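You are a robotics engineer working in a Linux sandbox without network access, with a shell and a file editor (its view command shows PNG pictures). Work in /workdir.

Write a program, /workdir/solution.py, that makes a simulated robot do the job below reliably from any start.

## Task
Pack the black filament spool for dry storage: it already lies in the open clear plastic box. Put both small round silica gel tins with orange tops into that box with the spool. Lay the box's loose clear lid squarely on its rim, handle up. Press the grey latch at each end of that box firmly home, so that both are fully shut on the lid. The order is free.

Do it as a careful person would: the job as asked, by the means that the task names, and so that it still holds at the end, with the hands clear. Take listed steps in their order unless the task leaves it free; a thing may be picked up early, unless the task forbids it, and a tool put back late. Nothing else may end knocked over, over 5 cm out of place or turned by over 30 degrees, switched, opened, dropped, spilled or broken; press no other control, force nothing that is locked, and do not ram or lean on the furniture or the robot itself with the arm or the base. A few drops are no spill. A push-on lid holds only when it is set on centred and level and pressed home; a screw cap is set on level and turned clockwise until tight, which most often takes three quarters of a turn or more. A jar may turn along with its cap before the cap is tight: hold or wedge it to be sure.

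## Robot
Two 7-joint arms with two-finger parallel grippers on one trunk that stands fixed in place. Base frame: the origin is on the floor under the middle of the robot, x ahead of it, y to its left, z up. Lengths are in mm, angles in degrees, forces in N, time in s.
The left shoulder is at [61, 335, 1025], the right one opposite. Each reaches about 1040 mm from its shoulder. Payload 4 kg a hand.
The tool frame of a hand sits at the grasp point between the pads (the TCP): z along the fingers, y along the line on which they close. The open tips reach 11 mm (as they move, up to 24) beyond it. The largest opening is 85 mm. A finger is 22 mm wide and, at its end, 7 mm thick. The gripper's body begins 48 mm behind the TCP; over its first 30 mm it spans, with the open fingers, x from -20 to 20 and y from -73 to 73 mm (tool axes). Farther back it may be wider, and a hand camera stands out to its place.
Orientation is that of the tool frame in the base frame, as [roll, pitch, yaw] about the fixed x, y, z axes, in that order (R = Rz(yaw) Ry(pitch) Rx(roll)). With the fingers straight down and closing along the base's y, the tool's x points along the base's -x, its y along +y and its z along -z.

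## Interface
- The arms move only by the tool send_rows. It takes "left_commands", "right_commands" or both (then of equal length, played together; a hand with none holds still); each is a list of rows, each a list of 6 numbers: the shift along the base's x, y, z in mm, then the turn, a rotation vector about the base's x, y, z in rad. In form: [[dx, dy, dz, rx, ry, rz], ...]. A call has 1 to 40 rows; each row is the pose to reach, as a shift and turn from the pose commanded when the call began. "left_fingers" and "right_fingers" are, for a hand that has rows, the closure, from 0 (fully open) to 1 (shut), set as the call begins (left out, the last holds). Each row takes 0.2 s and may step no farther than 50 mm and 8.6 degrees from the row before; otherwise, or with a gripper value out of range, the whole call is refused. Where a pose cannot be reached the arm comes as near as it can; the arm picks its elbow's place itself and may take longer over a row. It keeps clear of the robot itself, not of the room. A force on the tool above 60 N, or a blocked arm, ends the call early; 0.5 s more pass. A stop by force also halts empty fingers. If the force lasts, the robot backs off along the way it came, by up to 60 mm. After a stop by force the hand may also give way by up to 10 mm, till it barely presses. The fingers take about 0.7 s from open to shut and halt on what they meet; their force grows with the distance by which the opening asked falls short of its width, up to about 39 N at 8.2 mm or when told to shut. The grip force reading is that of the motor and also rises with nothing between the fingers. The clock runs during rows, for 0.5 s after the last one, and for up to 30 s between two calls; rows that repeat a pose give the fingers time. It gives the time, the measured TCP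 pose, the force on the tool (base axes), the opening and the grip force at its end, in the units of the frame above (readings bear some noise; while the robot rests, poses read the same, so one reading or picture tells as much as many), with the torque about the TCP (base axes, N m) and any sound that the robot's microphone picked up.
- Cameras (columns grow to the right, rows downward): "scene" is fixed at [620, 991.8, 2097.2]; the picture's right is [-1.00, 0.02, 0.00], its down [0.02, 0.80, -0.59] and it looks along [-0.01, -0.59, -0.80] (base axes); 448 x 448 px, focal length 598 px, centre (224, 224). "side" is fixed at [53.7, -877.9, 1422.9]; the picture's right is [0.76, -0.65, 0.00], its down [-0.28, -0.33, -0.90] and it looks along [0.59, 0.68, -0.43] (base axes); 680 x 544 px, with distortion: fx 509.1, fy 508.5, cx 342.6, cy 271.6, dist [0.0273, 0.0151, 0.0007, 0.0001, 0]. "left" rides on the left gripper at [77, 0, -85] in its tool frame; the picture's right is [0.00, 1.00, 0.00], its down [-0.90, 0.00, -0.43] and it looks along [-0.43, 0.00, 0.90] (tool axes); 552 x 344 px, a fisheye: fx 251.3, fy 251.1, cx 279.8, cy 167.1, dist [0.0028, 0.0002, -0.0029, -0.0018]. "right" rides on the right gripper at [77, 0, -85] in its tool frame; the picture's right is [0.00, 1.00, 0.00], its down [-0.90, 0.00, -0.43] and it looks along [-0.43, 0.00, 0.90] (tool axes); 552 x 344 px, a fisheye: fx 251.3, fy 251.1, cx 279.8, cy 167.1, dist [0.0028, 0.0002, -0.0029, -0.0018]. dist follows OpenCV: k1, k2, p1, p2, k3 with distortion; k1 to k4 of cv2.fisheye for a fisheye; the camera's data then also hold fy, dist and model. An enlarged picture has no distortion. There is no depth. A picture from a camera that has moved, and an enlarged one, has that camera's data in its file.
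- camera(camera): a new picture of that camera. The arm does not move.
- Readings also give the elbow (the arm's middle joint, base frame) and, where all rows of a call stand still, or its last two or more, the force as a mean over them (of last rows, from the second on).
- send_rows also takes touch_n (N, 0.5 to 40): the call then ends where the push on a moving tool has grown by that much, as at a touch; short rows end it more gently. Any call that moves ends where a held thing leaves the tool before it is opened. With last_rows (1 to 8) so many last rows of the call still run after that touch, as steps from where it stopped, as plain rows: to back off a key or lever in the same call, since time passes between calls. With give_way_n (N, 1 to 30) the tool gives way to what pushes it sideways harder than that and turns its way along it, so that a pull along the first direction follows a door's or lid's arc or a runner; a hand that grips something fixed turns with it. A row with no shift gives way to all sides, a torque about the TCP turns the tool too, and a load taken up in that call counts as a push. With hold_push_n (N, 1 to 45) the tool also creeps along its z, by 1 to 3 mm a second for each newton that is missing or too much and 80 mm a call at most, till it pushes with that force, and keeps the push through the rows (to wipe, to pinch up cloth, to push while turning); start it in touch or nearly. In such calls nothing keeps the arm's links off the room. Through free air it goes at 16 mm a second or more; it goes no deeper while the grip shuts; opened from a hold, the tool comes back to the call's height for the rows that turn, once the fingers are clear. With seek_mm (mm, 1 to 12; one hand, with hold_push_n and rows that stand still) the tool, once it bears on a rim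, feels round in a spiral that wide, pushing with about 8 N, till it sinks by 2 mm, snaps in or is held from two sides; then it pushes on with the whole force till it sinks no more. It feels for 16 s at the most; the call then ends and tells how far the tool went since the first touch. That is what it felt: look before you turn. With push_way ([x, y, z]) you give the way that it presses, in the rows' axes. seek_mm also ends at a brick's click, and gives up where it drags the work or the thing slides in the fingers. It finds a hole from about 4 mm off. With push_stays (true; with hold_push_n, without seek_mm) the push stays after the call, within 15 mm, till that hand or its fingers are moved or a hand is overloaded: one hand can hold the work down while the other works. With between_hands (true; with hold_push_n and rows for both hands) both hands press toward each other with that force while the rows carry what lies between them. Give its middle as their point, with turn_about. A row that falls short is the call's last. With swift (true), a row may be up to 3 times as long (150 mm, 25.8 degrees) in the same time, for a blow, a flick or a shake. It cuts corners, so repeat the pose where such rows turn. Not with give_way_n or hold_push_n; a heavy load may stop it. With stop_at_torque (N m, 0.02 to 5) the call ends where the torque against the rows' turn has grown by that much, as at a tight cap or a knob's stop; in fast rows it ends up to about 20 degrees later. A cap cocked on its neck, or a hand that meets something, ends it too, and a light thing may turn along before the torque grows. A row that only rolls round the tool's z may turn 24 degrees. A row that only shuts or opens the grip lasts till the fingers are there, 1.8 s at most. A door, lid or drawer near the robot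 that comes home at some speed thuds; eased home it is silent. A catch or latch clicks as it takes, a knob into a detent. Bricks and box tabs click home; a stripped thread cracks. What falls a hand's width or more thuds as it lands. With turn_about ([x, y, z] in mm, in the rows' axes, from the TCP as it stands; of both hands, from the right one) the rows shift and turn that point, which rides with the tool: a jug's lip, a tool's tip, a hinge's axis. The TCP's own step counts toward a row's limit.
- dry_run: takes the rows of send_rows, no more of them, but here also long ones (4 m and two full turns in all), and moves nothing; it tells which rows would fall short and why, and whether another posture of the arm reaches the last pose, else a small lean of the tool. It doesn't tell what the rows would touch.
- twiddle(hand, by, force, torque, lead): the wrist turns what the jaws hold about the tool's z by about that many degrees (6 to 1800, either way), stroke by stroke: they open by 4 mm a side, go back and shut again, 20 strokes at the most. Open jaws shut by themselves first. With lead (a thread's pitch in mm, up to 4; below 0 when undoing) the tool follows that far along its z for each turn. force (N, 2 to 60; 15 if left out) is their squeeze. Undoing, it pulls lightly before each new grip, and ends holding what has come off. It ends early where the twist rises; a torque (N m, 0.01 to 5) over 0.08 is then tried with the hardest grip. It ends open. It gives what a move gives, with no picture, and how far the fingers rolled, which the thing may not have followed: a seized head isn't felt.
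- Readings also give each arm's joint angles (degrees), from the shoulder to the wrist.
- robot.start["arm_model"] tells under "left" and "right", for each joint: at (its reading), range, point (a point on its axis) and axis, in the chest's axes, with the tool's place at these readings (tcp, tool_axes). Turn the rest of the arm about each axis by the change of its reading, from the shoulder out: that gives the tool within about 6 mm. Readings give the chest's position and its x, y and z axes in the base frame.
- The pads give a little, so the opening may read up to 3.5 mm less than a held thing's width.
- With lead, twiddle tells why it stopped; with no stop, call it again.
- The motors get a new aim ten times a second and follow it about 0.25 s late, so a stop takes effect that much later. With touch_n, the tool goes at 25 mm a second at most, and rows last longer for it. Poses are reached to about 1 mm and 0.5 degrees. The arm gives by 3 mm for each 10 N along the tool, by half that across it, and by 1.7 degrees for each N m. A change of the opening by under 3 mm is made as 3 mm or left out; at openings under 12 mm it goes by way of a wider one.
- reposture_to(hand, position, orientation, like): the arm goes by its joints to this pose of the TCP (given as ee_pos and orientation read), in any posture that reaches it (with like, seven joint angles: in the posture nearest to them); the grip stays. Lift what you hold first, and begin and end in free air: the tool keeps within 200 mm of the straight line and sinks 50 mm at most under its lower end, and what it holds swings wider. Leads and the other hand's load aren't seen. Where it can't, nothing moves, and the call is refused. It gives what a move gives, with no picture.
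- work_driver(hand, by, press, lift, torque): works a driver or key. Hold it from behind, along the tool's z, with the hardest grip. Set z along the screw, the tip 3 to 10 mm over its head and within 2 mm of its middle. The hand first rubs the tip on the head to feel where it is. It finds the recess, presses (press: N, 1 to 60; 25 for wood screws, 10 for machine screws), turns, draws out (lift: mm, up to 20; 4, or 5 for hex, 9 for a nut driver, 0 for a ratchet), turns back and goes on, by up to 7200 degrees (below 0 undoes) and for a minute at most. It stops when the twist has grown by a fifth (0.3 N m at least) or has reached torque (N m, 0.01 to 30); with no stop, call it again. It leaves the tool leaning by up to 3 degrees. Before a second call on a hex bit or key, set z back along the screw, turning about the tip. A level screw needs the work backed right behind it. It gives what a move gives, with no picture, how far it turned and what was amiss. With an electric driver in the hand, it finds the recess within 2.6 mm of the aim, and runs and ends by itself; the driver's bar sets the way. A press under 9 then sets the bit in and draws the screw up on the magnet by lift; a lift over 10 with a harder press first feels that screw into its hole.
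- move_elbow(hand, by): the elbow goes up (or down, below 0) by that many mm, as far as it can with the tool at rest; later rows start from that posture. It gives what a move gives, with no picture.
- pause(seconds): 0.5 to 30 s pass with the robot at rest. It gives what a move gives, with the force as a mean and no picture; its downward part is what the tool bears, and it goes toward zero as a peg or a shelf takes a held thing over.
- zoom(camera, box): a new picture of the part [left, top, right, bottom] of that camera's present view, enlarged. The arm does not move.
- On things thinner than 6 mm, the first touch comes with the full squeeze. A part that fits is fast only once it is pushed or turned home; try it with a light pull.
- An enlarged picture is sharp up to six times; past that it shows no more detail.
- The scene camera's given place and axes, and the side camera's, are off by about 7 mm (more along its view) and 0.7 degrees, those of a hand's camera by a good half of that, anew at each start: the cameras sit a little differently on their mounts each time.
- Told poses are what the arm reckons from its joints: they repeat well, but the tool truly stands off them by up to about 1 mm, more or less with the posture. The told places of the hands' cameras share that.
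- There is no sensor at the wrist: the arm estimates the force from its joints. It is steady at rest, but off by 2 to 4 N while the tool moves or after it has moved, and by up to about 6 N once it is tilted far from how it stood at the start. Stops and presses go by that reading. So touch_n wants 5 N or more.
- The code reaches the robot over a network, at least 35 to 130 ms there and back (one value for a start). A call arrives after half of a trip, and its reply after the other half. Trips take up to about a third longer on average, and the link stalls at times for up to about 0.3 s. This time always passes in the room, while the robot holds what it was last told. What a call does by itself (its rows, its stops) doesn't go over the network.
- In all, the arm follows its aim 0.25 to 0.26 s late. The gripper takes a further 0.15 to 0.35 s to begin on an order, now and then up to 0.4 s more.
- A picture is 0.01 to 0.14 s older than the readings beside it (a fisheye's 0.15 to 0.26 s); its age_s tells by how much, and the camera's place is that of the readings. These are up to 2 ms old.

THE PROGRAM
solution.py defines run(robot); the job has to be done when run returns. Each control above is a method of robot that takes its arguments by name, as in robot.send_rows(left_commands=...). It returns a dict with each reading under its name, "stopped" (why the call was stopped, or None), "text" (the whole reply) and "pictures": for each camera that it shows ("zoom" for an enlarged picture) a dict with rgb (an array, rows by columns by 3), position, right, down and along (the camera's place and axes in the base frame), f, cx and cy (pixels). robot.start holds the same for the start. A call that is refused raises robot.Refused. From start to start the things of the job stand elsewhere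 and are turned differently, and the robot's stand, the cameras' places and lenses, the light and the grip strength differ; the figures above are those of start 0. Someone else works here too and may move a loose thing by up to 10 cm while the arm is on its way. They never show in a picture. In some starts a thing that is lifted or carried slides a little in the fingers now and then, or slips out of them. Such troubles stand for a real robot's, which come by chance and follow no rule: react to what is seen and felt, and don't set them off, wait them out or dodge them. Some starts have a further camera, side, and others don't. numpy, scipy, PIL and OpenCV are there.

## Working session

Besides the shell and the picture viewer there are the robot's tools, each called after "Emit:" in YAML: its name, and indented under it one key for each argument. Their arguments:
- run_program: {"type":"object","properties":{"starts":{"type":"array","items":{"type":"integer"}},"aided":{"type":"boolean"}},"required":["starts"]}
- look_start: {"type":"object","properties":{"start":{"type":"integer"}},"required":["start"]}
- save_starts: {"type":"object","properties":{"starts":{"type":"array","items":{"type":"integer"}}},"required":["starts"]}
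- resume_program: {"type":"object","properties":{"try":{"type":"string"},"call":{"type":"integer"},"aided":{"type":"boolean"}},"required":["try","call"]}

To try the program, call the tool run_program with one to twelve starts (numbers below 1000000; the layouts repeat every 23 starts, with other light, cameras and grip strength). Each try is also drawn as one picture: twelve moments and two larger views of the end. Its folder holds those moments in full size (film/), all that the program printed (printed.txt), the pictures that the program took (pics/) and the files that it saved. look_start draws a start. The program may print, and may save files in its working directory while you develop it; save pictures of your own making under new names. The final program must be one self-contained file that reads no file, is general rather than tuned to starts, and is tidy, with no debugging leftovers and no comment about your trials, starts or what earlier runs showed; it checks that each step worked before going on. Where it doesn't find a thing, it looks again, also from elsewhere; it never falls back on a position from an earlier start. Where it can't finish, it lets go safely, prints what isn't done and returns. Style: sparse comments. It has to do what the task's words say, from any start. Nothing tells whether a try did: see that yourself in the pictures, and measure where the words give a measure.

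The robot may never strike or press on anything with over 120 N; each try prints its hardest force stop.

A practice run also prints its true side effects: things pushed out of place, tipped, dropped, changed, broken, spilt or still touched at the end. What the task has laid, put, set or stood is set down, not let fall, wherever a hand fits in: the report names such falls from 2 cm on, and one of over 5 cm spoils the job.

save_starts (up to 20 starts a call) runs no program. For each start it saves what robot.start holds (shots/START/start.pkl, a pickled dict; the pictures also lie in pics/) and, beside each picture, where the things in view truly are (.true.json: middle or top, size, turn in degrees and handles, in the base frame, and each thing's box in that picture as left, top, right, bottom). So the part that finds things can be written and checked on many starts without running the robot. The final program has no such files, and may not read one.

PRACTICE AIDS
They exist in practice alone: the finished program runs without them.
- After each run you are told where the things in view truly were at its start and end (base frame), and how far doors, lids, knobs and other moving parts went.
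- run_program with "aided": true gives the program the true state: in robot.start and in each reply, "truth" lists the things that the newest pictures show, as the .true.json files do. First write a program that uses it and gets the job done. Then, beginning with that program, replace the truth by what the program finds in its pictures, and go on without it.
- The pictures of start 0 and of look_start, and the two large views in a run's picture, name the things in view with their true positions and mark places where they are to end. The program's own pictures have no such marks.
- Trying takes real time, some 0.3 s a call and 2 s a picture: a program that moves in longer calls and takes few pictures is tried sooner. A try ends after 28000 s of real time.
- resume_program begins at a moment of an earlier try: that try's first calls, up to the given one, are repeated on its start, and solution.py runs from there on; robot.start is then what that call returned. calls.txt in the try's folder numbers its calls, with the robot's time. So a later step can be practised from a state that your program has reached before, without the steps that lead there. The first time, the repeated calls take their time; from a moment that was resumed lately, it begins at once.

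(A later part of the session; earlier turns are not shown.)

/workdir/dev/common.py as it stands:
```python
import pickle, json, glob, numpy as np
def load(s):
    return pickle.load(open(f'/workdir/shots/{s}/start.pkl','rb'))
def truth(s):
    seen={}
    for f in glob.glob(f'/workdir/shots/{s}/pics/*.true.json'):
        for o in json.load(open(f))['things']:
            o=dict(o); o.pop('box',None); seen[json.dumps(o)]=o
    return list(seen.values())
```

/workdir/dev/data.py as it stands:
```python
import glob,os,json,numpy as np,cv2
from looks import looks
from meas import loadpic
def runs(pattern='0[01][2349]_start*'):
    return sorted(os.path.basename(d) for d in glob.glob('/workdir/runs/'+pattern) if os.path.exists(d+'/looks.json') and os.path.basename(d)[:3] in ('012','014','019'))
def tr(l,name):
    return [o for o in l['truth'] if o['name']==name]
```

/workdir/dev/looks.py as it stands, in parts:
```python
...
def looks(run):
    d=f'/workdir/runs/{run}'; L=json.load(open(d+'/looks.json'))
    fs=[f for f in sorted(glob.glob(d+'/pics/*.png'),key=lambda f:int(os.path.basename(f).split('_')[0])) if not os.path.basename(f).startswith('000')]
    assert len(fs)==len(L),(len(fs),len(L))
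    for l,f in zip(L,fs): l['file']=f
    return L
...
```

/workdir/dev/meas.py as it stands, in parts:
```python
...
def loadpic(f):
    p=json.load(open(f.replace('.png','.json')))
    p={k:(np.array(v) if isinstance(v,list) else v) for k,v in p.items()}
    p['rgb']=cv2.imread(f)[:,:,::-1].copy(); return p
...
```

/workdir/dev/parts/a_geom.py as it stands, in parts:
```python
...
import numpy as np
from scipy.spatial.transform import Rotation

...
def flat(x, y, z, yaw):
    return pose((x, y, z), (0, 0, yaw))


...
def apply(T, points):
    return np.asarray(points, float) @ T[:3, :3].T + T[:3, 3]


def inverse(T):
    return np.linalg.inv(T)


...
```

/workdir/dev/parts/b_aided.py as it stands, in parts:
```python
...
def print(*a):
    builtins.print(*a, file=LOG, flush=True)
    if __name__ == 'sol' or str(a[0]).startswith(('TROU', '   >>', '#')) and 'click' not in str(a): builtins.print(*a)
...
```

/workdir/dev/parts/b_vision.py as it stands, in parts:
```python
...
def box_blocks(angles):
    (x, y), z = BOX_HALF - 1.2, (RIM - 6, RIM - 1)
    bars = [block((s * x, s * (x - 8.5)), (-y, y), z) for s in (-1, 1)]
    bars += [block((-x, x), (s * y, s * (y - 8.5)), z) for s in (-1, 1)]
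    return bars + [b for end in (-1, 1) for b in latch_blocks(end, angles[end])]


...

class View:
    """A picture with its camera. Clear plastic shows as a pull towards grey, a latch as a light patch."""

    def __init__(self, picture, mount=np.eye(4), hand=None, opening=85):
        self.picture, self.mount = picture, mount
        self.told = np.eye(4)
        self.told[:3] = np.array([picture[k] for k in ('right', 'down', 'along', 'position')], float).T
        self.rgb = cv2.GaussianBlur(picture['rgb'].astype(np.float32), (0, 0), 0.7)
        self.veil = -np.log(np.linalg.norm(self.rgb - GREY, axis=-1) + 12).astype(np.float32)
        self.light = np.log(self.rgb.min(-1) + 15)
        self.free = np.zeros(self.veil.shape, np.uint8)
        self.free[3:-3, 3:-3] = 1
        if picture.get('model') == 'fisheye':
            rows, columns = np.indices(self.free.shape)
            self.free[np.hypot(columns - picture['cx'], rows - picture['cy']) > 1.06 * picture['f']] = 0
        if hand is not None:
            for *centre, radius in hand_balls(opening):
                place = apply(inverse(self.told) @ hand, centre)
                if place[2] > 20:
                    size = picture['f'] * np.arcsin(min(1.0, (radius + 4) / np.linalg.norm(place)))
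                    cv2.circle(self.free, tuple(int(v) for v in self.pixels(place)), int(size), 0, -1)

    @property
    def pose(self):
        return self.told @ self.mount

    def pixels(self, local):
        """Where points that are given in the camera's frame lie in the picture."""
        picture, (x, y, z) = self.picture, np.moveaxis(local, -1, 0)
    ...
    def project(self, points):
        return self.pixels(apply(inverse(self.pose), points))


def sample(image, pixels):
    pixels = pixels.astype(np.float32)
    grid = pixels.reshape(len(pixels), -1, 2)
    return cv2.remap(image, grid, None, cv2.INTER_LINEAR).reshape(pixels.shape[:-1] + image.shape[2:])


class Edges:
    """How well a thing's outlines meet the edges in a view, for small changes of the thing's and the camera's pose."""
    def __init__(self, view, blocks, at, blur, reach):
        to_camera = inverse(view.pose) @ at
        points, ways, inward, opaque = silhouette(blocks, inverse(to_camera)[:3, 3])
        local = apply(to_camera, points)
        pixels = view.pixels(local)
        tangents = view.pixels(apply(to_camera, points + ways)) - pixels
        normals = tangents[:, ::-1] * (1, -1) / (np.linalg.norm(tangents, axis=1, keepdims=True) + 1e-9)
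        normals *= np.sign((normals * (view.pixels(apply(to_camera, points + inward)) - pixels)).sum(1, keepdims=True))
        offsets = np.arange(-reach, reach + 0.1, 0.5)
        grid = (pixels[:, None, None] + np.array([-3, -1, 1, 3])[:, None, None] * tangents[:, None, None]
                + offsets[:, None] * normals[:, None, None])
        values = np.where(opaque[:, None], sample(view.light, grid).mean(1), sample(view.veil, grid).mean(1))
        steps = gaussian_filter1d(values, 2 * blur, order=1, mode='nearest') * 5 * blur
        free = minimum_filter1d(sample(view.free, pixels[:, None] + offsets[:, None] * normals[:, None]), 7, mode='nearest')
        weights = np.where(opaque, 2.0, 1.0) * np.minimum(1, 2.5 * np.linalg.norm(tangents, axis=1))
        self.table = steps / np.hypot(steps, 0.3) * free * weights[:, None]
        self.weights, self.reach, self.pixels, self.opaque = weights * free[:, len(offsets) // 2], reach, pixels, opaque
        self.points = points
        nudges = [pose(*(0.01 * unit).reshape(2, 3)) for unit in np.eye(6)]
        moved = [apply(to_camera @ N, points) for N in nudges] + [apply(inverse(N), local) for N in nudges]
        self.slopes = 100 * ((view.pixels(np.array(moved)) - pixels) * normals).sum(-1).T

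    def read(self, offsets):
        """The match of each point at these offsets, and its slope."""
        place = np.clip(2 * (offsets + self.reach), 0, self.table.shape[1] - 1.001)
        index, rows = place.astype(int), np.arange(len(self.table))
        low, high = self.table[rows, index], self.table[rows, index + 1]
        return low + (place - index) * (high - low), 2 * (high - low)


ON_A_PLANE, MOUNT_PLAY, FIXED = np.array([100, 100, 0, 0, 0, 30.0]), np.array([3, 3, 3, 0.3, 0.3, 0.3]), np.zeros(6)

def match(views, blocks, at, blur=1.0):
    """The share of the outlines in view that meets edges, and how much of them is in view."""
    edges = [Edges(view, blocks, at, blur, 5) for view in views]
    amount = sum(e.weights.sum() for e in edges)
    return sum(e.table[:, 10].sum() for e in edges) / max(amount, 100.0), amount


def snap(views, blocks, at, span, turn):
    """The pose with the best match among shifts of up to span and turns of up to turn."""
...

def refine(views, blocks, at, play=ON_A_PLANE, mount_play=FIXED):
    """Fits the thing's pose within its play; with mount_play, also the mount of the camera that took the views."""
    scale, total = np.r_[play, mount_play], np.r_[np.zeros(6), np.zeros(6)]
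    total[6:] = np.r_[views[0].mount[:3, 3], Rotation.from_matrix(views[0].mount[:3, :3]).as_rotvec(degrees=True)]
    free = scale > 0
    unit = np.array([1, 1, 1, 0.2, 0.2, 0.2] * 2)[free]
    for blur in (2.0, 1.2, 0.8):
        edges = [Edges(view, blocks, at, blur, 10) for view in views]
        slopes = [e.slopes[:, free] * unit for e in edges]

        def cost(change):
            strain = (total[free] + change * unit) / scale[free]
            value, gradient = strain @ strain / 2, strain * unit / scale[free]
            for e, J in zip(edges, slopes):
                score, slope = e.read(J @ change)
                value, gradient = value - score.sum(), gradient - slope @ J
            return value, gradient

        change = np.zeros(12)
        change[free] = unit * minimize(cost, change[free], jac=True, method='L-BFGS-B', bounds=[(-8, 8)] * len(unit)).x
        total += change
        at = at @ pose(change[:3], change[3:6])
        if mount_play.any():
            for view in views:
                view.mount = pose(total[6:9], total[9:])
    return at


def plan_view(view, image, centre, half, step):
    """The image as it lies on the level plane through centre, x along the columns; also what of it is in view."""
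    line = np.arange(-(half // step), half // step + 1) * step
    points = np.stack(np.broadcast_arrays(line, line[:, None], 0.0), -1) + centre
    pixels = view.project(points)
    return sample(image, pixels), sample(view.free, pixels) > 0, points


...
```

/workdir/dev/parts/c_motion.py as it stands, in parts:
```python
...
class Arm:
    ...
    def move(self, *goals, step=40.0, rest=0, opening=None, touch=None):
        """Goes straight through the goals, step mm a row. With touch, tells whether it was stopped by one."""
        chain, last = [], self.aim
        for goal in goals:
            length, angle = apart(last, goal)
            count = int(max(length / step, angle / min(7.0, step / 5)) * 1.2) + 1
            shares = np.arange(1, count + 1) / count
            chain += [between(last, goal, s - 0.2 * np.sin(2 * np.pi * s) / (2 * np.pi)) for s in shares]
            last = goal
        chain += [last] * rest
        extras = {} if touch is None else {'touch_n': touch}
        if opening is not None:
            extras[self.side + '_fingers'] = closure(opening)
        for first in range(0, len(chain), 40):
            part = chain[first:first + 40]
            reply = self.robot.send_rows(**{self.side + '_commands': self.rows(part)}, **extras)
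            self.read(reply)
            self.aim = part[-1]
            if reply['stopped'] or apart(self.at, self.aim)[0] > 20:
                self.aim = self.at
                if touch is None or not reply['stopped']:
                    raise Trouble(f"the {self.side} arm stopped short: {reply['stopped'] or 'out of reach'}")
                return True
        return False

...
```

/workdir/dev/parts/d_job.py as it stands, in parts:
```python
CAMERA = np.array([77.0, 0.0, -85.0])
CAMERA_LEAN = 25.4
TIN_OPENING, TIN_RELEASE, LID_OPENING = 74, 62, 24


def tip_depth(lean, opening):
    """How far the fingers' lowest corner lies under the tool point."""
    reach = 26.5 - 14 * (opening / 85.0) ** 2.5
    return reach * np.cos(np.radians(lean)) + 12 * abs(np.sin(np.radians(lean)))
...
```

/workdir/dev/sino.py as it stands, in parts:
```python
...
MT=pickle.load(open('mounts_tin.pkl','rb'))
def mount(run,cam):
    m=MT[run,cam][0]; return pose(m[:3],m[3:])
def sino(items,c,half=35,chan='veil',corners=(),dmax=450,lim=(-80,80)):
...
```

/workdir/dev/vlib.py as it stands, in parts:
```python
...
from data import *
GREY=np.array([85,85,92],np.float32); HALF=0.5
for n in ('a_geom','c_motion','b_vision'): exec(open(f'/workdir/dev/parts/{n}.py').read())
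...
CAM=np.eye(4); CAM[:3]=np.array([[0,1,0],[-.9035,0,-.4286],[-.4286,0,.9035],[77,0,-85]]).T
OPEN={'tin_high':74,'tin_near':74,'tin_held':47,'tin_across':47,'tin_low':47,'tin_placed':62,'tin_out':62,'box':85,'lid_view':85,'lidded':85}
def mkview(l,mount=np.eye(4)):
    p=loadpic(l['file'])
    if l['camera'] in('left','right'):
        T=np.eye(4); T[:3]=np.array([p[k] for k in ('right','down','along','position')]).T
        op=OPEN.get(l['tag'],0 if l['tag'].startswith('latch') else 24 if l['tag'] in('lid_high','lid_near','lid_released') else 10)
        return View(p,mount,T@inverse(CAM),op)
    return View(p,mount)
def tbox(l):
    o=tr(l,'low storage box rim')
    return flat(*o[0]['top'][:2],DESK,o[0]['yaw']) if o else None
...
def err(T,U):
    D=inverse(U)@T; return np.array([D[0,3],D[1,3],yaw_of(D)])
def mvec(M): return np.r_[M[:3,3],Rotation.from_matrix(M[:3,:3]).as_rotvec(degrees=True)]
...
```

```bash
cd /workdir/dev; python3 - <<'E'
s=open('parts/b_vision.py').read()
a=s.index('        self.rgb = cv2.Gauss'); b=s.index("        self.free[3:-3")
s=s[:a]+"        self.free = np.zeros(picture['rgb'].shape[:2], np.uint8)\n"+s[b:]
s=s.replace('''int(size), 0, -1)
''','''int(size), 0, -1)
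        rgb = cv2.GaussianBlur(picture['rgb'].astype(np.float32), (0, 0), 0.7)
        self.rgb = rgb * np.float32(85 / max(np.median(rgb.mean(-1)[self.free > 0]), 5))
        tint = self.rgb - GREY
        tint -= LUM * tint.mean(-1, keepdims=True)
        self.veil = -np.log(np.linalg.norm(tint, axis=-1) + SOFT)
        self.light = np.log(self.rgb.min(-1) + 15)
''')
a=s.index('def refine'); b=s.index('def plan_view')
s=s[:a]+'''def refine(views, blocks, at, play=ON_A_PLANE, mount_play=FIXED, fingers=()):
    """Fits the thing's pose within its play; with mount_play, also the mount of the camera that took the views."""
    stiffness, total = np.maximum(np.r_[play, mount_play], 1e-4) ** -2.0, np.zeros(12)
    total[6:] = np.r_[views[0].mount[:3, 3], Rotation.from_matrix(views[0].mount[:3, :3]).as_rotvec(degrees=True)]
    stiffness[6:] *= PRIOR
    for blur in BLURS:
        edges, change = [Edges(view, blocks, at, blur, 10) for view in views], np.zeros(12)
        curvature = np.diag(stiffness) + sum(e.slopes.T * e.weights @ e.slopes for e in edges) * KAPPA / blur ** 2
        for _ in range(20):
            pull = sum(e.read(e.slopes @ change)[1] @ e.slopes for e in edges)
            change += np.linalg.solve(curvature, pull - stiffness * (total + change) * (np.r_[play, mount_play] > 0))
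        total += change
        at = at @ pose(change[:3], change[3:6])
        if mount_play.any():
            for view in views:
                view.mount = pose(total[6:9], total[9:])
    return at


'''+s[b:]
open('parts/b_vision.py','w').write(s)
s=open('vlib.py').read().replace("GREY=np.array([85,85,92],np.float32); HALF=0.5","import os\nGREY=np.array([93,88,96],np.float32)*float(os.environ.get('G',1)); HALF=0.5; LUM=float(os.environ.get('LUM',0)); SOFT=float(os.environ.get('SOFT',12)); PRIOR=float(os.environ.get('PRIOR',1)); KAPPA=0.5; BLURS=eval(os.environ.get('BLURS','(2.0,1.2,0.8)'))")
open('vlib.py','w').write(s)
E
cat > t_v1.py <<'E'
from sino import *
E=[]
for run in runs():
    L=looks(run)
    for cam in ('left','right'):
        ls=[l for l in L if l['tag']=='box' and l['camera']==cam]
        if not ls or (run,cam) not in MT: continue
        t=time.time(); V=[mkview(l) for l in ls]; B=tbox(ls[0]); bl=box_blocks({-1:70,1:70})
        at=snap(V,bl,B@flat(8,-7,0,1.5),15,3); at=refine(V,bl,at,mount_play=MOUNT_PLAY); at=refine(V,bl,at,mount_play=MOUNT_PLAY)
        dm=mvec(V[0].mount)-MT[run,cam][0]; m=match(V,bl,at)[0]
        for v in V: v.mount=mount(run,cam)
        a0=refine(V,bl,B@flat(2,2,0,0.3))
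        if len(sys.argv)>1: print(run,cam,err(a0,B),err(at,B),dm,np.round(m,2),round(time.time()-t,1))
        E.append([cam=='left',m,*err(a0,B),*err(at,B),*dm])
E=np.array(E)
for k in (1,0): print(E[E[:,0]==k,1:].mean(0),E[E[:,0]==k,2:].std(0))
E
python3 t_v1.py v; for o in LUM=0.4 LUM=0.7 SOFT=25 G=0.85 G=1.15 PRIOR=10; do echo $o; env $o python3 t_v1.py; done
```

```text
012_start1 left [-0.14  0.33 -0.06] [-0.3  -0.05  0.04] [ 1.36  2.82  0.4   0.4  -0.12  0.02] 0.73 0.4
012_start1 right [-0.68 -1.05 -0.1 ] [-0.41  1.4  -0.16] [-1.9  -0.62  4.07  0.16 -0.02  0.13] 0.71 0.4
012_start2 left [ 0.39 -0.08  0.14] [-0.72 -0.96  0.07] [1.09 1.87 0.57 0.14 0.01 0.03] 0.7 0.4
012_start2 right [-1.15 -1.02 -0.01] [-2.7  -0.03 -0.06] [-3.07  0.39  1.05 -0.05  0.1   0.11] 0.68 0.4
012_start3 left [ 0.02  0.19 -0.12] [ 0.02  0.03 -0.08] [-0.23  2.    0.47  0.3   0.06  0.04] 0.7 0.4
012_start3 right [-0.74 -0.68 -0.  ] [0.24 0.86 0.39] [-2.16 -1.59 -0.49  0.03  0.11 -0.33] 0.66 0.4
012_start4 left [-0.08 -2.22 -0.07] [ 1.31 -1.14  0.01] [-0.23 -3.58  0.94 -0.27 -0.1  -0.14] 0.73 0.4
012_start5 left [-0.17 -0.17 -0.05] [ 0.02 -0.15 -0.03] [-0.2  -0.08  0.56 -0.    0.02 -0.03] 0.73 0.4
012_start5 right [-0.95 -0.79 -0.02] [-1.04  0.64 -0.02] [-2.28 -0.83  1.25  0.04  0.08 -0.11] 0.71 0.4
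012_start6 left [-0.48 -0.32 -0.04] [-1.05 -0.03 -0.38] [-2.27  2.69 -0.23  0.23  0.21  0.38] 0.71 0.4
012_start6 right [-0.56 -0.99 -0.05] [-0.88  1.45  0.22] [-2.55 -2.36  1.52 -0.09  0.02 -0.2 ] 0.72 0.4
014_start10 left [-0.16 -0.2   0.03] [-0.65 -1.01  0.21] [-0.13  1.12 -1.41  0.05  0.09 -0.12] 0.75 0.4
014_start10 right [-0.84 -0.8   0.18] [-2.53  4.65  1.01] [-7.08  1.32  1.95  0.38  0.17 -0.79] 0.69 0.4
014_start11 left [-0.49 -0.45 -0.07] [ 0.49  2.12 -0.31] [-3.49 -3.33 -0.82 -0.42  0.01  0.3 ] 0.73 0.4
014_start12 left [-0.39 -0.36  0.05] [-0.07  0.56 -0.22] [-0.6   1.87 -0.3   0.25 -0.03  0.26] 0.71 0.4
014_start12 right [-1.13 -0.48 -0.37] [-0.62  1.48 -0.18] [-1.89 -4.57  1.66 -0.28  0.01 -0.01] 0.69 0.4
014_start13 left [ 0.42 -0.63 -0.18] [ 0.4  -1.39 -0.12] [1.12 1.47 0.55 0.3  0.03 0.02] 0.69 0.4
014_start13 right [-0.76 -1.27  0.  ] [-0.16  0.41 -0.03] [-0.85 -0.93  3.47  0.12 -0.06  0.14] 0.66 0.4
014_start14 left [3.23 1.11 0.36] [3.06 0.89 0.54] [-0.03 -0.66  1.04 -0.01  0.06 -0.24] 0.76 0.4
014_start7 left [-0.4  -1.12 -0.09] [ 0.41 -1.65  0.04] [-0.69  1.9   1.24  0.38  0.12 -0.1 ] 0.72 0.4
014_start7 right [ 0.27 -0.58 -0.25] [-1.04  1.78  0.19] [-3.33 -1.63  1.35 -0.07  0.04 -0.24] 0.7 0.3
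014_start8 left [-0.8   0.29 -0.1 ] [-2.35  1.12 -0.36] [-2.34  3.55 -1.17  0.19  0.13  0.27] 0.72 0.4
014_start8 right [-0.99 -0.14 -0.29] [-0.57  2.68 -0.03] [-6.91 -3.73 -2.37 -0.17  0.44 -0.08] 0.68 0.4
014_start9 left [-2.13 -0.7  -0.13] [-0.74  1.    0.36] [-2.59 -1.06 -0.46 -0.01  0.14 -0.5 ] 0.75 0.4
019_start11 left [-0.78  0.63  0.14] [-0.21  1.87 -0.34] [-0.99 -3.02 -1.08 -0.35 -0.11  0.45] 0.74 0.4
019_start12 left [-0.36 -0.03 -0.01] [-0.66  0.72 -0.24] [-0.59  1.28 -0.76  0.1  -0.02  0.22] 0.71 0.4
019_start12 right [-1.09 -0.63 -0.36] [-1.41  1.47 -0.17] [-3.33 -3.28  1.   -0.18  0.13 -0.08] 0.69 0.4
019_start14 left [ 3.49 -0.02  0.4 ] [3.53 0.8  0.5 ] [-0.32 -0.3   3.88  0.03 -0.02 -0.14] 0.76 0.4
019_start2 left [0.24 0.32 0.09] [-1.34 -0.78  0.09] [ 1.23  2.49  0.    0.17  0.04 -0.  ] 0.7 0.4
019_start2 right [-1.17 -0.67 -0.02] [-2.94 -0.13  0.04] [-3.6   1.47  0.68  0.05  0.18 -0.05] 0.68 0.4
019_start8 left [-0.9   0.28 -0.04] [-2.19  0.64 -0.01] [-1.66  3.03 -1.25  0.12  0.1  -0.01] 0.72 0.4
019_start8 right [ 0.01 -0.2  -0.23] [-0.87  2.64 -0.03] [-8.41 -2.37 -0.65  0.02  0.51 -0.02] 0.69 0.4
019_start9 left [-1.53 -1.13  0.01] [-0.88  1.12  0.44] [-2.42 -1.5  -0.46 -0.12  0.03 -0.43] 0.75 0.4
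[ 0.73 -0.05 -0.22  0.01 -0.1   0.19  0.01 -0.7   0.63  0.09  0.07  0.03  0.01] [1.28 0.71 0.15 1.41 1.05 0.28 1.35 2.14 1.18 0.22 0.08 0.24]
[ 0.69 -0.75 -0.72 -0.12 -1.15  1.49  0.09 -3.64 -1.44  1.12 -0.    0.13 -0.12] [0.43 0.31 0.16 0.95 1.24 0.31 2.23 1.77 1.61 0.16 0.16 0.24]
LUM=0.4
[ 0.7  -0.33 -0.16 -0.   -0.37  0.42 -0.05 -0.05  1.24 -0.13  0.13 -0.06  0.06] [1.29 0.74 0.11 1.33 0.91 0.27 1.4  2.02 1.17 0.21 0.11 0.25]
[ 0.67 -0.8  -0.69 -0.11 -1.18  1.25  0.02 -3.52 -0.38  1.05  0.12  0.15 -0.07] [0.36 0.37 0.14 0.84 1.   0.27 1.93 1.75 1.61 0.15 0.14 0.19]
LUM=0.7
[ 0.66 -0.92  0.02  0.02 -1.17  0.65 -0.13  0.69  2.33 -0.9   0.2  -0.17  0.15] [1.2  0.7  0.1  1.26 0.9  0.24 1.41 2.15 1.23 0.23 0.12 0.23]
[ 0.63 -1.35 -0.76 -0.14 -1.1   0.45 -0.16 -2.41  0.21  0.31  0.15  0.16  0.03] [0.37 0.37 0.13 0.69 0.93 0.22 1.86 1.39 1.65 0.12 0.15 0.17]
SOFT=25
[ 0.69 -0.04 -0.21  0.   -0.21  0.19 -0.01 -0.55  0.73  0.05  0.07  0.02  0.03] [1.31 0.69 0.13 1.49 1.02 0.26 1.35 2.14 1.07 0.21 0.11 0.24]
[ 0.66 -0.69 -0.68 -0.13 -1.1   1.5   0.11 -3.67 -1.63  1.12 -0.02  0.14 -0.13] [0.34 0.37 0.14 0.87 1.16 0.26 1.98 1.73 1.6  0.16 0.13 0.18]
G=0.85
[ 0.55 -0.24 -0.14  0.02 -0.88  1.56 -0.27 -6.37  1.19 -2.91  0.07  0.47  0.39] [1.68 0.66 0.16 2.67 2.17 0.53 6.01 4.22 2.38 0.38 0.53 0.47]
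[ 0.65 -0.81 -0.92 -0.13 -0.67  1.06  0.08 -2.91 -1.22  0.23  0.05  0.11 -0.13] [0.49 0.32 0.17 0.89 0.92 0.31 1.81 1.81 1.66 0.14 0.13 0.25]
G=1.15
[ 0.76  0.17 -0.49  0.04 -0.06  0.02  0.02 -0.23  0.42  1.16  0.04 -0.01  0.02] [1.23 0.69 0.12 1.34 0.97 0.25 1.31 1.48 1.12 0.14 0.1  0.24]
[ 0.66 -0.52 -0.39 -0.14 -1.12  1.67  0.06 -2.2  -2.09  1.84 -0.14 -0.01 -0.1 ] [0.5  0.4  0.14 1.45 2.04 0.23 1.97 4.08 1.56 0.41 0.25 0.14]
PRIOR=10
[ 0.72 -0.07 -0.22  0.01 -0.09  0.3  -0.02 -0.32  0.22 -0.08  0.02 -0.02  0.05] [1.3  0.71 0.15 1.37 1.15 0.25 1.82 1.18 1.14 0.14 0.21 0.23]
[ 0.69 -0.76 -0.69 -0.12 -0.95  1.59  0.02 -2.43 -1.32  1.24  0.02  0.02 -0.03] [0.36 0.32 0.16 0.74 1.26 0.27 1.37 0.86 1.3  0.08 0.08 0.17]
```

```bash
cd /workdir/dev; cat > t_fing.py <<'E'
from sino import *
acc=0;n=0;g=0
for run in runs():
    if (run,'left') not in MT or run in('012_start4','019_start14'): continue
    for l in looks(run):
        if l['camera']!='left' or l['tag']!='box': continue
        v=mkview(l,mount(run,'left')); hand=v.told@inverse(CAM)
        # plane through the pad's front face x=11
        Y=np.arange(-90,90,.1); Z=np.arange(40,-45,-.1)
        P=np.stack(np.broadcast_arrays(11.,Y[None,:],Z[:,None]),-1)
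        im=sample(v.rgb,v.project(apply(hand,P))); acc=acc+im; n+=1
im=np.clip(acc/n*1.8,0,255).astype(np.uint8)[:,:,::-1].copy()
for y in range(-80,81,10):
    cv2.putText(im,str(y),(int((y+90)*10)-10,14),0,.5,(0,255,0),1)
    for z in range(-40,40,10):
        cv2.circle(im,(int((y+90)*10),int((40-z)*10)),1,(0,255,0),-1); cv2.putText(im,str(z),(2,int((40-z)*10)+4),0,.5,(0,255,0),1)
cv2.imwrite('m.png',im); print(n)
E
python3 t_fing.py
```

```text
54
```

View /workdir/dev/m.png

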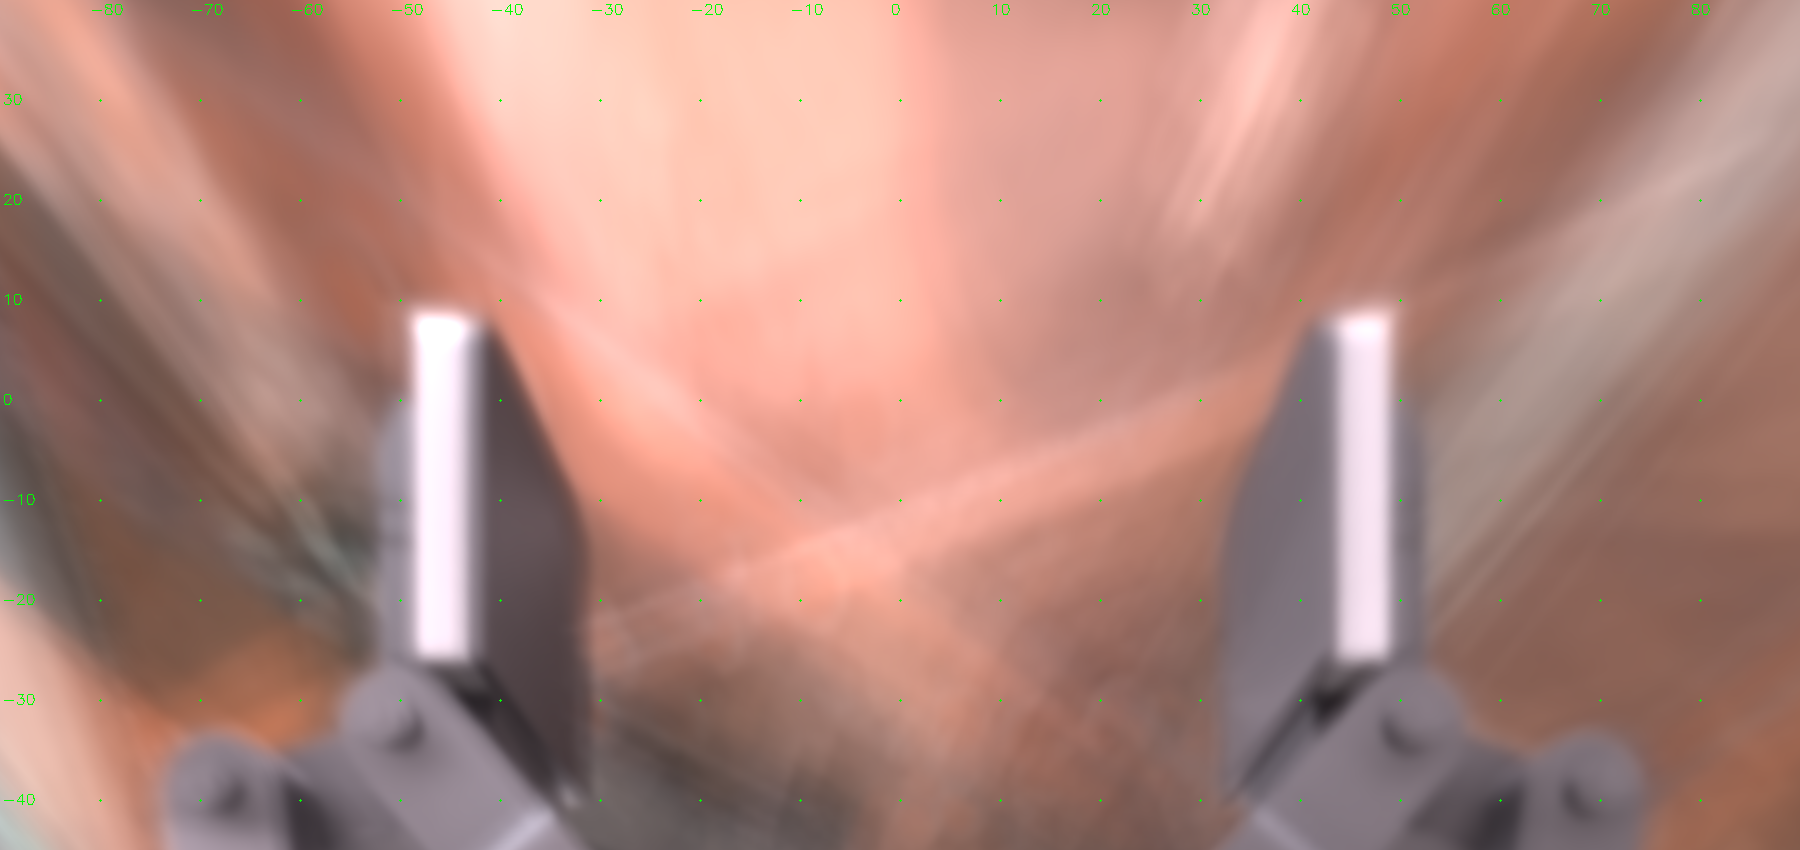

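```bash
cd /workdir/dev; cat > t_fing2.py <<'E'
from sino import *
from common import *
def marks(views):
    out=[]
    for side in (-1,1):
        y,z=np.meshgrid(np.arange(-22,22.1,0.25)+46.2*side,np.arange(-42,42.1,0.25)-8.6)
        P=apply(inverse(CAM),np.stack([0*y+11,y,z],-1)); px=views[0].pixels(P)
        patch=np.mean([sample(v.light,px) for v in views],0)
        def mean(dy,dz,w,h): return np.roll(cv2.blur(patch,(w,h)),(-dz,-dy),(0,1))
        score=sum(np.sqrt(np.maximum(0,mean(s*7,0,7,131)-mean(s*16,0,7,131)))+0.6*np.sqrt(np.maximum(0,mean(0,s*65,17,7)-mean(0,s*75,17,7))) for s in(-1,1))
        score=cv2.GaussianBlur(score,(0,0),1.5)[80:-80,20:-20]; k=np.unravel_index(score.argmax(),score.shape); out.append((px[80:-80,20:-20][k],score[k]))
    return out
if __name__=='__main__':
  E=[]
  for run in runs():
    L=looks(run)
    for cam in ('left','right'):
        ls=[l for l in L if l['tag']=='box' and l['camera']==cam]
        if not ls or (run,cam) not in MT: continue
        V=[mkview(l,mount(run,cam)) for l in ls]
        exp=[V[0].pixels(apply(inverse(V[0].mount)@inverse(CAM),(11,46.2*s,-8.6))) for s in(-1,1)]
        r=[np.concatenate([m[0]-e for m,e in zip(marks(vs),exp)]) for vs in [V]+[[v] for v in V]]
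        print(run,cam[0],r[0].round(1),np.round([m[1] for m in marks(V)],1),*[(x-r[0]).round(1) for x in r[1:]])
        if cam=='left': E.append(r[0])
  print(np.median(E,0),np.std(E,0))
E
python3 t_fing2.py
```

```text
012_start1 l [-1.7  0.4 -0.7 -0.1] [2.5 2.4] [-0.3 -0.4  1.1  1.1] [0. 0. 0. 0.] [ 0.2 -0.4 -0.3  0.4]
012_start1 r [-7.1  2.4  3.2  2.3] [2.3 2.3] [ 1.1 -1.   0.9  0.7] [-0.2  0.4 -0.4 -0.7] [0.3 0.4 0.  0. ]
012_start2 l [ 2.  -0.4  0.7 -0.6] [2.5 2.4] [0.  0.  0.7 0.3] [ 0.   0.  -0.7 -0.3] [ 0.   0.  -0.5  0.1]
012_start2 r [-2.4 -2.7  3.9 -3.1] [2.5 2.6] [ 0.2 -0.3  0.7  0.3] [-0.5 -0.  -0.2 -0.3] [0.5 0.  0.  0. ]
012_start3 l [1.  0.5 2.2 1.1] [2.4 2.3] [ 0.2 -0.4  0.9  0.7] [-0.2  0.4 -0.4 -0.7] [ 0.2 -0.4 -0.3  0.4]
012_start3 r [3.  2.  3.1 2.1] [2.4 2.5] [-0.2  0.4  0.   0. ] [-0.5 -0.  -0.5  0. ] [ 0.5  0.  -0.2 -0.4]
012_start4 l [-0.3  1.   2.1  0.7] [2.7 2.4] [ 0.   0.   0.3 -0.4] [-0.7  0.3 -0.5  0. ] [ 0.   0.  -0.3  0.4]
012_start5 l [-1.2 -0.4 -0.1 -0. ] [2.5 2.3] [-0.2  0.4  0.4 -0.5] [0.  0.  0.2 0.4] [ 0.5  0.1 -0.8 -0.4]
012_start5 r [-1.8 -0.1  3.4 -0.8] [2.5 2.6] [ 0.2 -0.4  0.9  0.7] [-0.5 -0.   0.   0. ] [0.5 0.  0.  0. ]
012_start6 l [ 1.8 -2.7  3.9 -2.6] [2.6 2.4] [ 0.2 -0.3  0.7  0.3] [ 0.   0.  -0.7 -0.3] [ 0.7 -0.3 -0.5  0. ]
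012_start6 r [3.6 5.1 5.7 4.6] [2.9 3.1] [-0.2  0.4  0.5 -0. ] [-0.5 -0.   0.   0. ] [ 0.2 -0.4  0.   0. ]
014_start10 l [1.  0.7 0.4 0.8] [2.5 2.3] [ 0.2 -0.4  0.4  0.7] [-0.2  0.4 -0.4 -0.7] [ 0.5  0.  -0.3  0.4]
014_start10 r [-0.1  1.6  3.9  1.7] [2.5 2.6] [0. 0. 0. 0.] [-0.7  0.3 -0.5  0. ] [0.5 0.  0.  0. ]
014_start11 l [ 2.6 -0.6  3.  -0.8] [2.6 2.4] [0.  0.  0.7 0.3] [-0.7  0.3 -0.7 -0.3] [ 0.   0.  -0.5  0. ]
014_start12 l [ 1.2 -0.6 -1.4 -1. ] [2.6 2.4] [0.  0.  0.7 0.3] [0. 0. 0. 0.] [ 0.   0.  -0.5  0. ]
014_start12 r [0.  7.1 2.4 8.1] [2.4 2.6] [-0.2  0.4  0.8  0.4] [-0.6 -0.1 -0.2 -0.4] [ 0.8 -0.4 -0.2 -0.4]
014_start13 l [-1.8 -1.  -1.2 -0.5] [2.5 2.4] [0.  0.  0.4 0.8] [-0.2  0.4 -0.7 -0.3] [ 1.1  0.1 -1.   0.1]
014_start13 r [-5.4  2.4  2.6  1.6] [2.5 2.5] [0.5 0.  0.2 0.4] [ 0.   0.  -0.5  0. ] [ 0.5  0.  -0.2 -0.4]
014_start14 l [-4.4 -1.9 -0.8 -2.7] [2.6 2.3] [ 0.7 -0.3  0.7  0.3] [-0.5 -0.  -0.2 -0.4] [ 0.5  0.  -0.3  0.4]
014_start7 l [1.4 1.  0.4 0.9] [2.7 2.4] [0.  0.  0.2 0.4] [-0.2  0.4  0.   0. ] [0.  0.  0.2 0.4]
014_start7 r [3.1 1.9 7.3 1.6] [2.5 2.7] [ 0.   0.  -0.2 -0.4] [-1.1 -0.1 -0.5  0. ] [ 0.2 -0.4 -0.7 -0.4]
014_start8 l [ 1.3 -1.1  1.9 -0.8] [2.5 2.3] [-0.3 -0.4  0.9  0.7] [-0.5 -0.  -0.7 -0.3] [ 0.7 -0.3 -1.2 -0.3]
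014_start8 r [9.  2.1 6.4 1.1] [2.4 2.6] [0.  0.  0.7 0.3] [-0.5 -0.   0.   0. ] [0.5 0.  0.  0. ]
014_start9 l [2.3 0.7 1.2 0.6] [2.6 2.4] [0.  0.  0.7 0.3] [-0.5 -0.  -0.5  0. ] [ 0.   0.  -0.5  0. ]
019_start11 l [0.6 1.7 0.3 0.9] [2.6 2.4] [ 0.2 -0.4  0.5 -0. ] [-0.5 -0.  -0.7 -0.3] [0. 0. 0. 0.]
019_start12 l [ 1.4 -0.1 -1.3 -0.5] [2.6 2.4] [0.  0.  0.7 0.3] [0. 0. 0. 0.] [ 0.2 -0.4 -0.5  0. ]
019_start12 r [0.7 6.6 2.6 7.7] [2.4 2.6] [-0.2  0.4  0.8  0.4] [-0.6 -0.1 -0.2 -0.4] [ 0.8 -0.4 -0.2 -0.4]
019_start14 l [-7.3 -1.4  1.3 -2. ] [2.6 2.4] [ 0.2 -0.4  0.7  0.3] [-1.  -0.1 -0.4 -0.7] [ 0.   0.  -0.3  0.4]
019_start2 l [ 1.7 -0.4 -0.1 -0.6] [2.5 2.4] [0.  0.  0.7 0.3] [ 0.   0.  -0.7 -0.3] [ 0.   0.  -0.5  0.1]
019_start2 r [-2.9 -3.5  3.  -3.8] [2.5 2.6] [ 0.2 -0.3  0.7  0.3] [-0.5 -0.  -0.2 -0.3] [0. 0. 0. 0.]
019_start8 l [ 1.1 -1.1  2.  -0.9] [2.5 2.3] [-0.3 -0.4  0.9  0.7] [-0.5 -0.  -0.7 -0.3] [ 0.7 -0.3 -1.2 -0.3]
019_start8 r [9.1 3.3 8.7 2.1] [2.4 2.6] [0.  0.  0.7 0.3] [-0.5 -0.   0.   0. ] [ 0.7 -0.3  0.   0. ]
019_start9 l [1.8 0.7 0.4 0.5] [2.6 2.4] [0.  0.  0.7 0.3] [-0.5 -0.  -0.3  0.4] [ 0.   0.  -0.5  0. ]
[ 1.15 -0.4   0.42 -0.52] [2.4  1.07 1.44 1.1 ]
```

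```bash
cd /workdir/dev; python3 - <<'E'
s=open('parts/b_vision.py').read()
a=s.index('class View:')
s=s[:a]+'''class Mount:
    """How a camera sits off its told place: shift and turn, with what is expected of them and how firmly."""

    def __init__(self, shift, turn):
        self.offset, self.expected = np.zeros((2, 6))
        self.firmness = np.diag(np.repeat([shift, turn], 3) ** -2.0) * PRIOR

    def use_fingers(self, view):
        """Takes in where the light strips on the open fingers lie in a hand camera's picture."""
        for side in (-1, 1):
            strip = np.array([11, side * 46.2, -8.6])
            y, z = np.meshgrid(np.arange(-88, 89) / 4, np.arange(-168, 169) / 4)
            pixels = view.pixels(apply(inverse(CAMERA), strip + np.stack([0 * y, y, z], -1)))
            patch = sample(view.light, pixels)

            def edge(size, axis, inside, outside):
                mean = cv2.blur(patch, size)
                return np.sqrt(np.maximum(0, np.roll(mean, inside, axis) - np.roll(mean, outside, axis)))

            score = sum(edge((7, 131), 1, 7 * s, 16 * s) + 0.6 * edge((17, 7), 0, 65 * s, 75 * s) for s in (-1, 1))
            score = cv2.GaussianBlur(score, (0, 0), 1.5)[80:-80, 20:-20]
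            if score.max() > 1.5:
                seen = pixels[80:-80, 20:-20].reshape(-1, 2)[score.argmax()]
                told, *moved = (view.pixels(apply(inverse(CAMERA @ N), strip)) for N in [np.eye(4), *NUDGES])
                slopes = 100 * (np.array(moved) - told)
                firmness = self.firmness + FW * slopes @ slopes.T
                self.expected = np.linalg.solve(firmness, self.firmness @ self.expected + FW * slopes @ (seen - told))
                self.offset, self.firmness = self.expected, firmness


'''+s[a:]
s=s.replace("def __init__(self, picture, mount=np.eye(4), hand=None, opening=85):","def __init__(self, picture, mount, opening=None):")
s=s.replace("if hand is not None:","if opening is not None:").replace("apply(inverse(self.told) @ hand, centre)","apply(inverse(CAMERA), centre)")
s=s.replace("return self.told @ self.mount","return self.told @ pose(*self.mount.offset.reshape(2, 3))")
s=s.replace("        nudges = [pose(*(0.01 * unit).reshape(2, 3)) for unit in np.eye(6)]\n","").replace("in nudges","in NUDGES")
s=s.replace("ON_A_PLANE, MOUNT_PLAY, FIXED = np.array([100, 100, 0, 0, 0, 30.0]), np.array([3, 3, 3, 0.3, 0.3, 0.3]), np.zeros(6)","ON_A_PLANE = (100, 100, 0.001, 0.001, 0.001, 30)\nNUDGES = [pose(*(0.01 * unit).reshape(2, 3)) for unit in np.eye(6)]")
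a=s.index('def refine'); b=s.index('def plan_view')
s=s[:a]+'''def refine(views, blocks, at, play=ON_A_PLANE, calibrate=False):
    """Fits the thing's pose within its play; with calibrate, also the mount of the camera that took the views."""
    mount, strain = views[0].mount, np.zeros(12)
    firmness = block_diag(np.diag(np.array(play) ** -2.0), mount.firmness if calibrate else 1e9 * np.eye(6))
    strain[6:] = (mount.offset - mount.expected) * calibrate
    for blur in BLURS:
        edges, change = [Edges(view, blocks, at, blur, 10) for view in views], np.zeros(12)
        curvature = firmness + sum(e.slopes.T * e.weights @ e.slopes for e in edges) / (2 * blur ** 2)
        for _ in range(20):
            pull = sum(e.read(e.slopes @ change)[1] @ e.slopes for e in edges)
            change += np.linalg.solve(curvature, pull - firmness @ (strain + change))
        strain += change
        at = at @ pose(change[:3], change[3:6])
        mount.offset = mount.offset + change[6:] * calibrate
    return at


'''+s[b:]
open('parts/b_vision.py','w').write(s)
s=open('parts/a_geom.py').read()
s=s.replace("from scipy.spatial","from scipy.linalg import block_diag\nfrom scipy.ndimage import gaussian_filter1d, minimum_filter1d\nfrom scipy.spatial")
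s=s.rstrip()+'''


CAMERA_LEAN = 25.4
CAMERA = pose((77, 0, -85), (0, -CAMERA_LEAN, 0)) @ pose(turn=(0, 0, 90))

'''
open('parts/a_geom.py','w').write(s)
s=open('vlib.py').read()
a=s.index('def mkview'); b=s.index('def tbox')
s=s[:a]+'''def mkmount(v):
    m=Mount(3,.3); m.offset=np.array(v,float); return m
def mkview(l,mount=None):
    p=loadpic(l['file']); mount=mount or Mount(3,.3)
    if l['camera'] in('left','right'):
        return View(p,mount,OPEN.get(l['tag'],0 if l['tag'].startswith('latch') else 24 if l['tag'] in('lid_high','lid_near','lid_released') else 10))
    return View(p,mount)
'''+s[b:]
s=s.replace("KAPPA=0.5;","FW=float(os.environ.get('FW',30));")
open('vlib.py','w').write(s)
s=open('sino.py').read().replace("m=MT[run,cam][0]; return pose(m[:3],m[3:])","return mkmount(MT[run,cam][0])"); open('sino.py','w').write(s)
E
cat > t_v1.py <<'E'
from sino import *
assert abs(CAM-CAMERA).max()<1e-3
E=[]; out={}
for run in runs():
    L=looks(run)
    for cam in ('left','right'):
        ls=[l for l in L if l['tag']=='box' and l['camera']==cam]
        if not ls or (run,cam) not in MT: continue
        t=time.time(); M=Mount(3,.3); V=[mkview(l,M) for l in ls]; B=tbox(ls[0]); bl=box_blocks({-1:70,1:70})
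        for v in V: M.use_fingers(v)
        a0=refine(V,bl,snap(V,bl,B@flat(8,-7,0,1.5),15,3)); d0=M.offset-MT[run,cam][0]
        at=refine(V,bl,a0,calibrate=True)
        dm=M.offset-MT[run,cam][0]; m=match(V,bl,at)[0]; out[run,cam]=M.offset
        if len(sys.argv)>1: print(run,cam,err(a0,B),err(at,B),dm,np.round(m,2),round(time.time()-t,1))
        E.append([cam=='left',m,*err(a0,B),*err(at,B),*dm])
E=np.array(E)
if len(sys.argv)>1: pickle.dump(out,open('mounts_fit.pkl','wb'))
for k in (1,0): print(E[E[:,0]==k,1:].mean(0),E[E[:,0]==k,2:].std(0))
E
export G=1.07 LUM=0.2 PRIOR=5; python3 t_v1.py v; for o in FW=5 FW=100 PRIOR=20 PRIOR=1; do echo $o; env $o python3 t_v1.py; done
```

```text
012_start1 left [ 2.93  0.34 -0.1 ] [ 0.69 -0.25 -0.01] [ 0.8   0.27  0.7   0.17 -0.08  0.11] 0.76 0.3
012_start1 right [-0.73  0.07 -0.11] [-0.32  1.58 -0.17] [ 1.75  0.8   5.27  0.34 -0.38  0.16] 0.68 0.3
012_start2 left [0.66 0.99 0.02] [-0.5  -1.21  0.11] [-1.13 -0.42 -0.63 -0.21  0.22  0.  ] 0.71 0.3
012_start2 right [-3.11 -2.14 -0.11] [-1.8   0.54 -0.03] [ 0.06  2.4   3.03  0.26 -0.19  0.09] 0.66 0.3
012_start3 left [2.03 2.17 0.25] [0.81 1.01 0.22] [-0.99 -0.07  0.69  0.06  0.02 -0.25] 0.72 0.3
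012_start3 right [-0.31  0.25  0.04] [-0.04  1.45  0.15] [-1.52 -0.61  0.11  0.19  0.03 -0.11] 0.65 0.3
012_start4 left [-0.81 -0.31 -0.26] [ 0.37 -0.84 -0.21] [ 0.03 -0.02  1.45  0.05 -0.17  0.12] 0.74 0.3
012_start5 left [-3.06 -1.61 -0.03] [ 0.1  -0.01 -0.01] [ 0.52  0.01  0.41  0.   -0.07 -0.06] 0.74 0.3
012_start5 right [-0.7  -1.6  -0.26] [-0.89  0.68 -0.16] [-0.2   1.22  2.6   0.25 -0.1   0.09] 0.69 0.3
012_start6 left [-0.88  0.75  0.14] [-0.57 -0.27  0.14] [-1.96  1.39  0.58  0.12  0.19 -0.09] 0.73 0.3
012_start6 right [-1.49  1.54  0.12] [-0.61  1.78  0.14] [-2.27 -1.66  1.63  0.03 -0.01 -0.09] 0.71 0.3
014_start10 left [0.92 0.03 0.18] [ 0.54 -0.49  0.22] [-0.59 -0.39 -0.23  0.    0.08 -0.15] 0.77 0.3
014_start10 right [ 0.46 -0.09  0.21] [-0.99  1.04  0.19] [-0.77 -0.2   2.15  0.09 -0.05 -0.06] 0.67 0.3
014_start11 left [-1.72  4.79 -0.29] [-0.67  2.9  -0.17] [-0.45  0.08  0.3  -0.11 -0.35  0.09] 0.74 0.3
014_start12 left [ 1.74  0.63 -0.08] [-0.16  1.18 -0.06] [ 0.44 -0.08 -1.32 -0.04 -0.18  0.11] 0.72 0.3
014_start12 right [-0.59  1.43  0.07] [-0.99  2.21  0.01] [-0.39 -3.15  1.96 -0.11 -0.19 -0.23] 0.69 0.3
014_start13 left [-0.48 -2.19 -0.14] [ 0.69 -1.22 -0.07] [ 0.54  0.36  0.17  0.13  0.05 -0.03] 0.69 0.3
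014_start13 right [ 0.39 -2.26 -0.16] [-0.03 -0.65 -0.1 ] [ 0.96  0.29  3.9   0.16 -0.1   0.23] 0.65 0.3
014_start14 left [ 1.28  0.28 -0.12] [ 2.3   0.56 -0.04] [ 1.51  1.8   1.56  0.24 -0.13  0.24] 0.78 0.3
014_start7 left [ 0.58 -2.41  0.02] [-0.06 -2.27  0.04] [-0.72 -0.71 -0.19 -0.07  0.14 -0.06] 0.73 0.3
014_start7 right [-3.06  2.09  0.  ] [-1.34  1.44  0.06] [-2.45 -0.21  2.01  0.03  0.   -0.13] 0.7 0.3
014_start8 left [-0.67  2.14  0.04] [-1.01  1.73  0.09] [-0.52  0.37  0.16 -0.04 -0.11 -0.14] 0.75 0.3
014_start8 right [-1.5   3.45 -0.08] [-0.82  3.04 -0.  ] [-4.16 -0.75 -1.19  0.17  0.15 -0.13] 0.67 0.3
014_start9 left [-0.79 -3.91  0.25] [-1.28  0.24  0.13] [-0.98 -0.4  -0.47  0.03  0.02 -0.22] 0.77 0.3
019_start11 left [-1.74  4.83 -0.29] [-0.92  2.27 -0.1 ] [ 0.62 -0.87 -0.01 -0.17 -0.32  0.26] 0.75 0.3
019_start12 left [ 1.68  0.59 -0.06] [-0.28  1.08 -0.07] [ 0.3  -0.36 -1.33 -0.1  -0.16  0.1 ] 0.72 0.3
019_start12 right [-0.6   1.05  0.12] [-0.96  2.17  0.05] [-0.57 -2.98  1.56 -0.07 -0.19 -0.27] 0.69 0.3
019_start14 left [1.66 0.71 0.03] [2.53 0.6  0.03] [ 2.18  2.27  4.16  0.3  -0.29  0.25] 0.78 0.3
019_start2 left [ 0.48  0.61 -0.02] [-0.75 -1.06  0.06] [-0.82 -0.47 -0.83 -0.18  0.23  0.08] 0.71 0.3
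019_start2 right [-2.85 -2.17 -0.15] [-1.91  0.26 -0.06] [ 0.36  2.7   2.67  0.27 -0.17  0.1 ] 0.66 0.3
019_start8 left [-0.5   1.74  0.15] [-0.99  1.6   0.11] [-0.49  0.39  0.32 -0.05 -0.1  -0.12] 0.75 0.3
019_start8 right [-1.3   3.49 -0.01] [-1.03  2.51  0.04] [-4.8  -1.03  0.09  0.12  0.19 -0.07] 0.68 0.3
019_start9 left [-1.08 -3.86  0.22] [-1.53  0.23  0.13] [-0.3  -0.55 -0.54 -0.05 -0.12 -0.08] 0.77 0.3
[ 0.74  0.11  0.32 -0.   -0.04  0.29  0.03 -0.1   0.13  0.25  0.   -0.06  0.01] [1.48 2.27 0.16 1.05 1.27 0.12 0.95 0.8  1.17 0.13 0.17 0.15]
[ 0.68 -1.18  0.39 -0.02 -0.9   1.39  0.01 -1.08 -0.24  1.98  0.13 -0.08 -0.03] [1.15 1.94 0.13 0.55 0.97 0.11 1.84 1.71 1.62 0.13 0.15 0.15]
FW=5
[ 0.74  0.16  0.27 -0.02 -0.09  0.21  0.01 -0.12  0.13  0.27 -0.   -0.05  0.02] [1.47 2.29 0.16 1.05 1.15 0.14 0.92 0.78 1.14 0.13 0.16 0.16]
[ 0.68 -1.15  0.26 -0.05 -0.94  1.38  0.04 -1.1  -0.29  1.89  0.13 -0.08 -0.06] [1.15 1.95 0.14 0.61 1.02 0.11 1.79 1.66 1.56 0.12 0.15 0.09]
FW=100
[ 0.74  0.14  0.26  0.   -0.05  0.23  0.03 -0.12  0.13  0.24  0.   -0.05  0.  ] [1.51 2.31 0.17 1.06 1.17 0.13 0.96 0.81 1.18 0.13 0.16 0.15]
[ 0.68 -1.19  0.32 -0.01 -0.91  1.39  0.01 -1.06 -0.24  2.    0.13 -0.08 -0.02] [1.19 2.02 0.14 0.59 0.93 0.13 1.86 1.73 1.62 0.13 0.15 0.16]
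PRIOR=20
[ 0.74  0.14  0.24 -0.02 -0.13  0.19  0.   -0.12  0.1   0.25 -0.01 -0.05  0.02] [1.51 2.27 0.17 1.07 1.28 0.12 0.93 0.79 1.17 0.14 0.18 0.16]
[ 0.68 -1.17  0.37 -0.03 -0.9   1.14 -0.   -1.16 -0.3   1.98  0.11 -0.04 -0.03] [1.14 1.96 0.13 0.65 1.22 0.13 1.72 1.68 1.59 0.12 0.12 0.11]
PRIOR=1
[ 0.74  0.13  0.25  0.   -0.09  0.25  0.02 -0.11  0.11  0.26 -0.01 -0.05  0.  ] [1.49 2.38 0.16 1.04 1.1  0.12 0.95 0.81 1.18 0.13 0.16 0.15]
[ 0.68 -1.19  0.37 -0.02 -0.93  1.47  0.01 -1.04 -0.22  1.98  0.15 -0.09 -0.03] [1.17 2.06 0.13 0.58 0.91 0.12 1.89 1.73 1.62 0.14 0.16 0.16]
```

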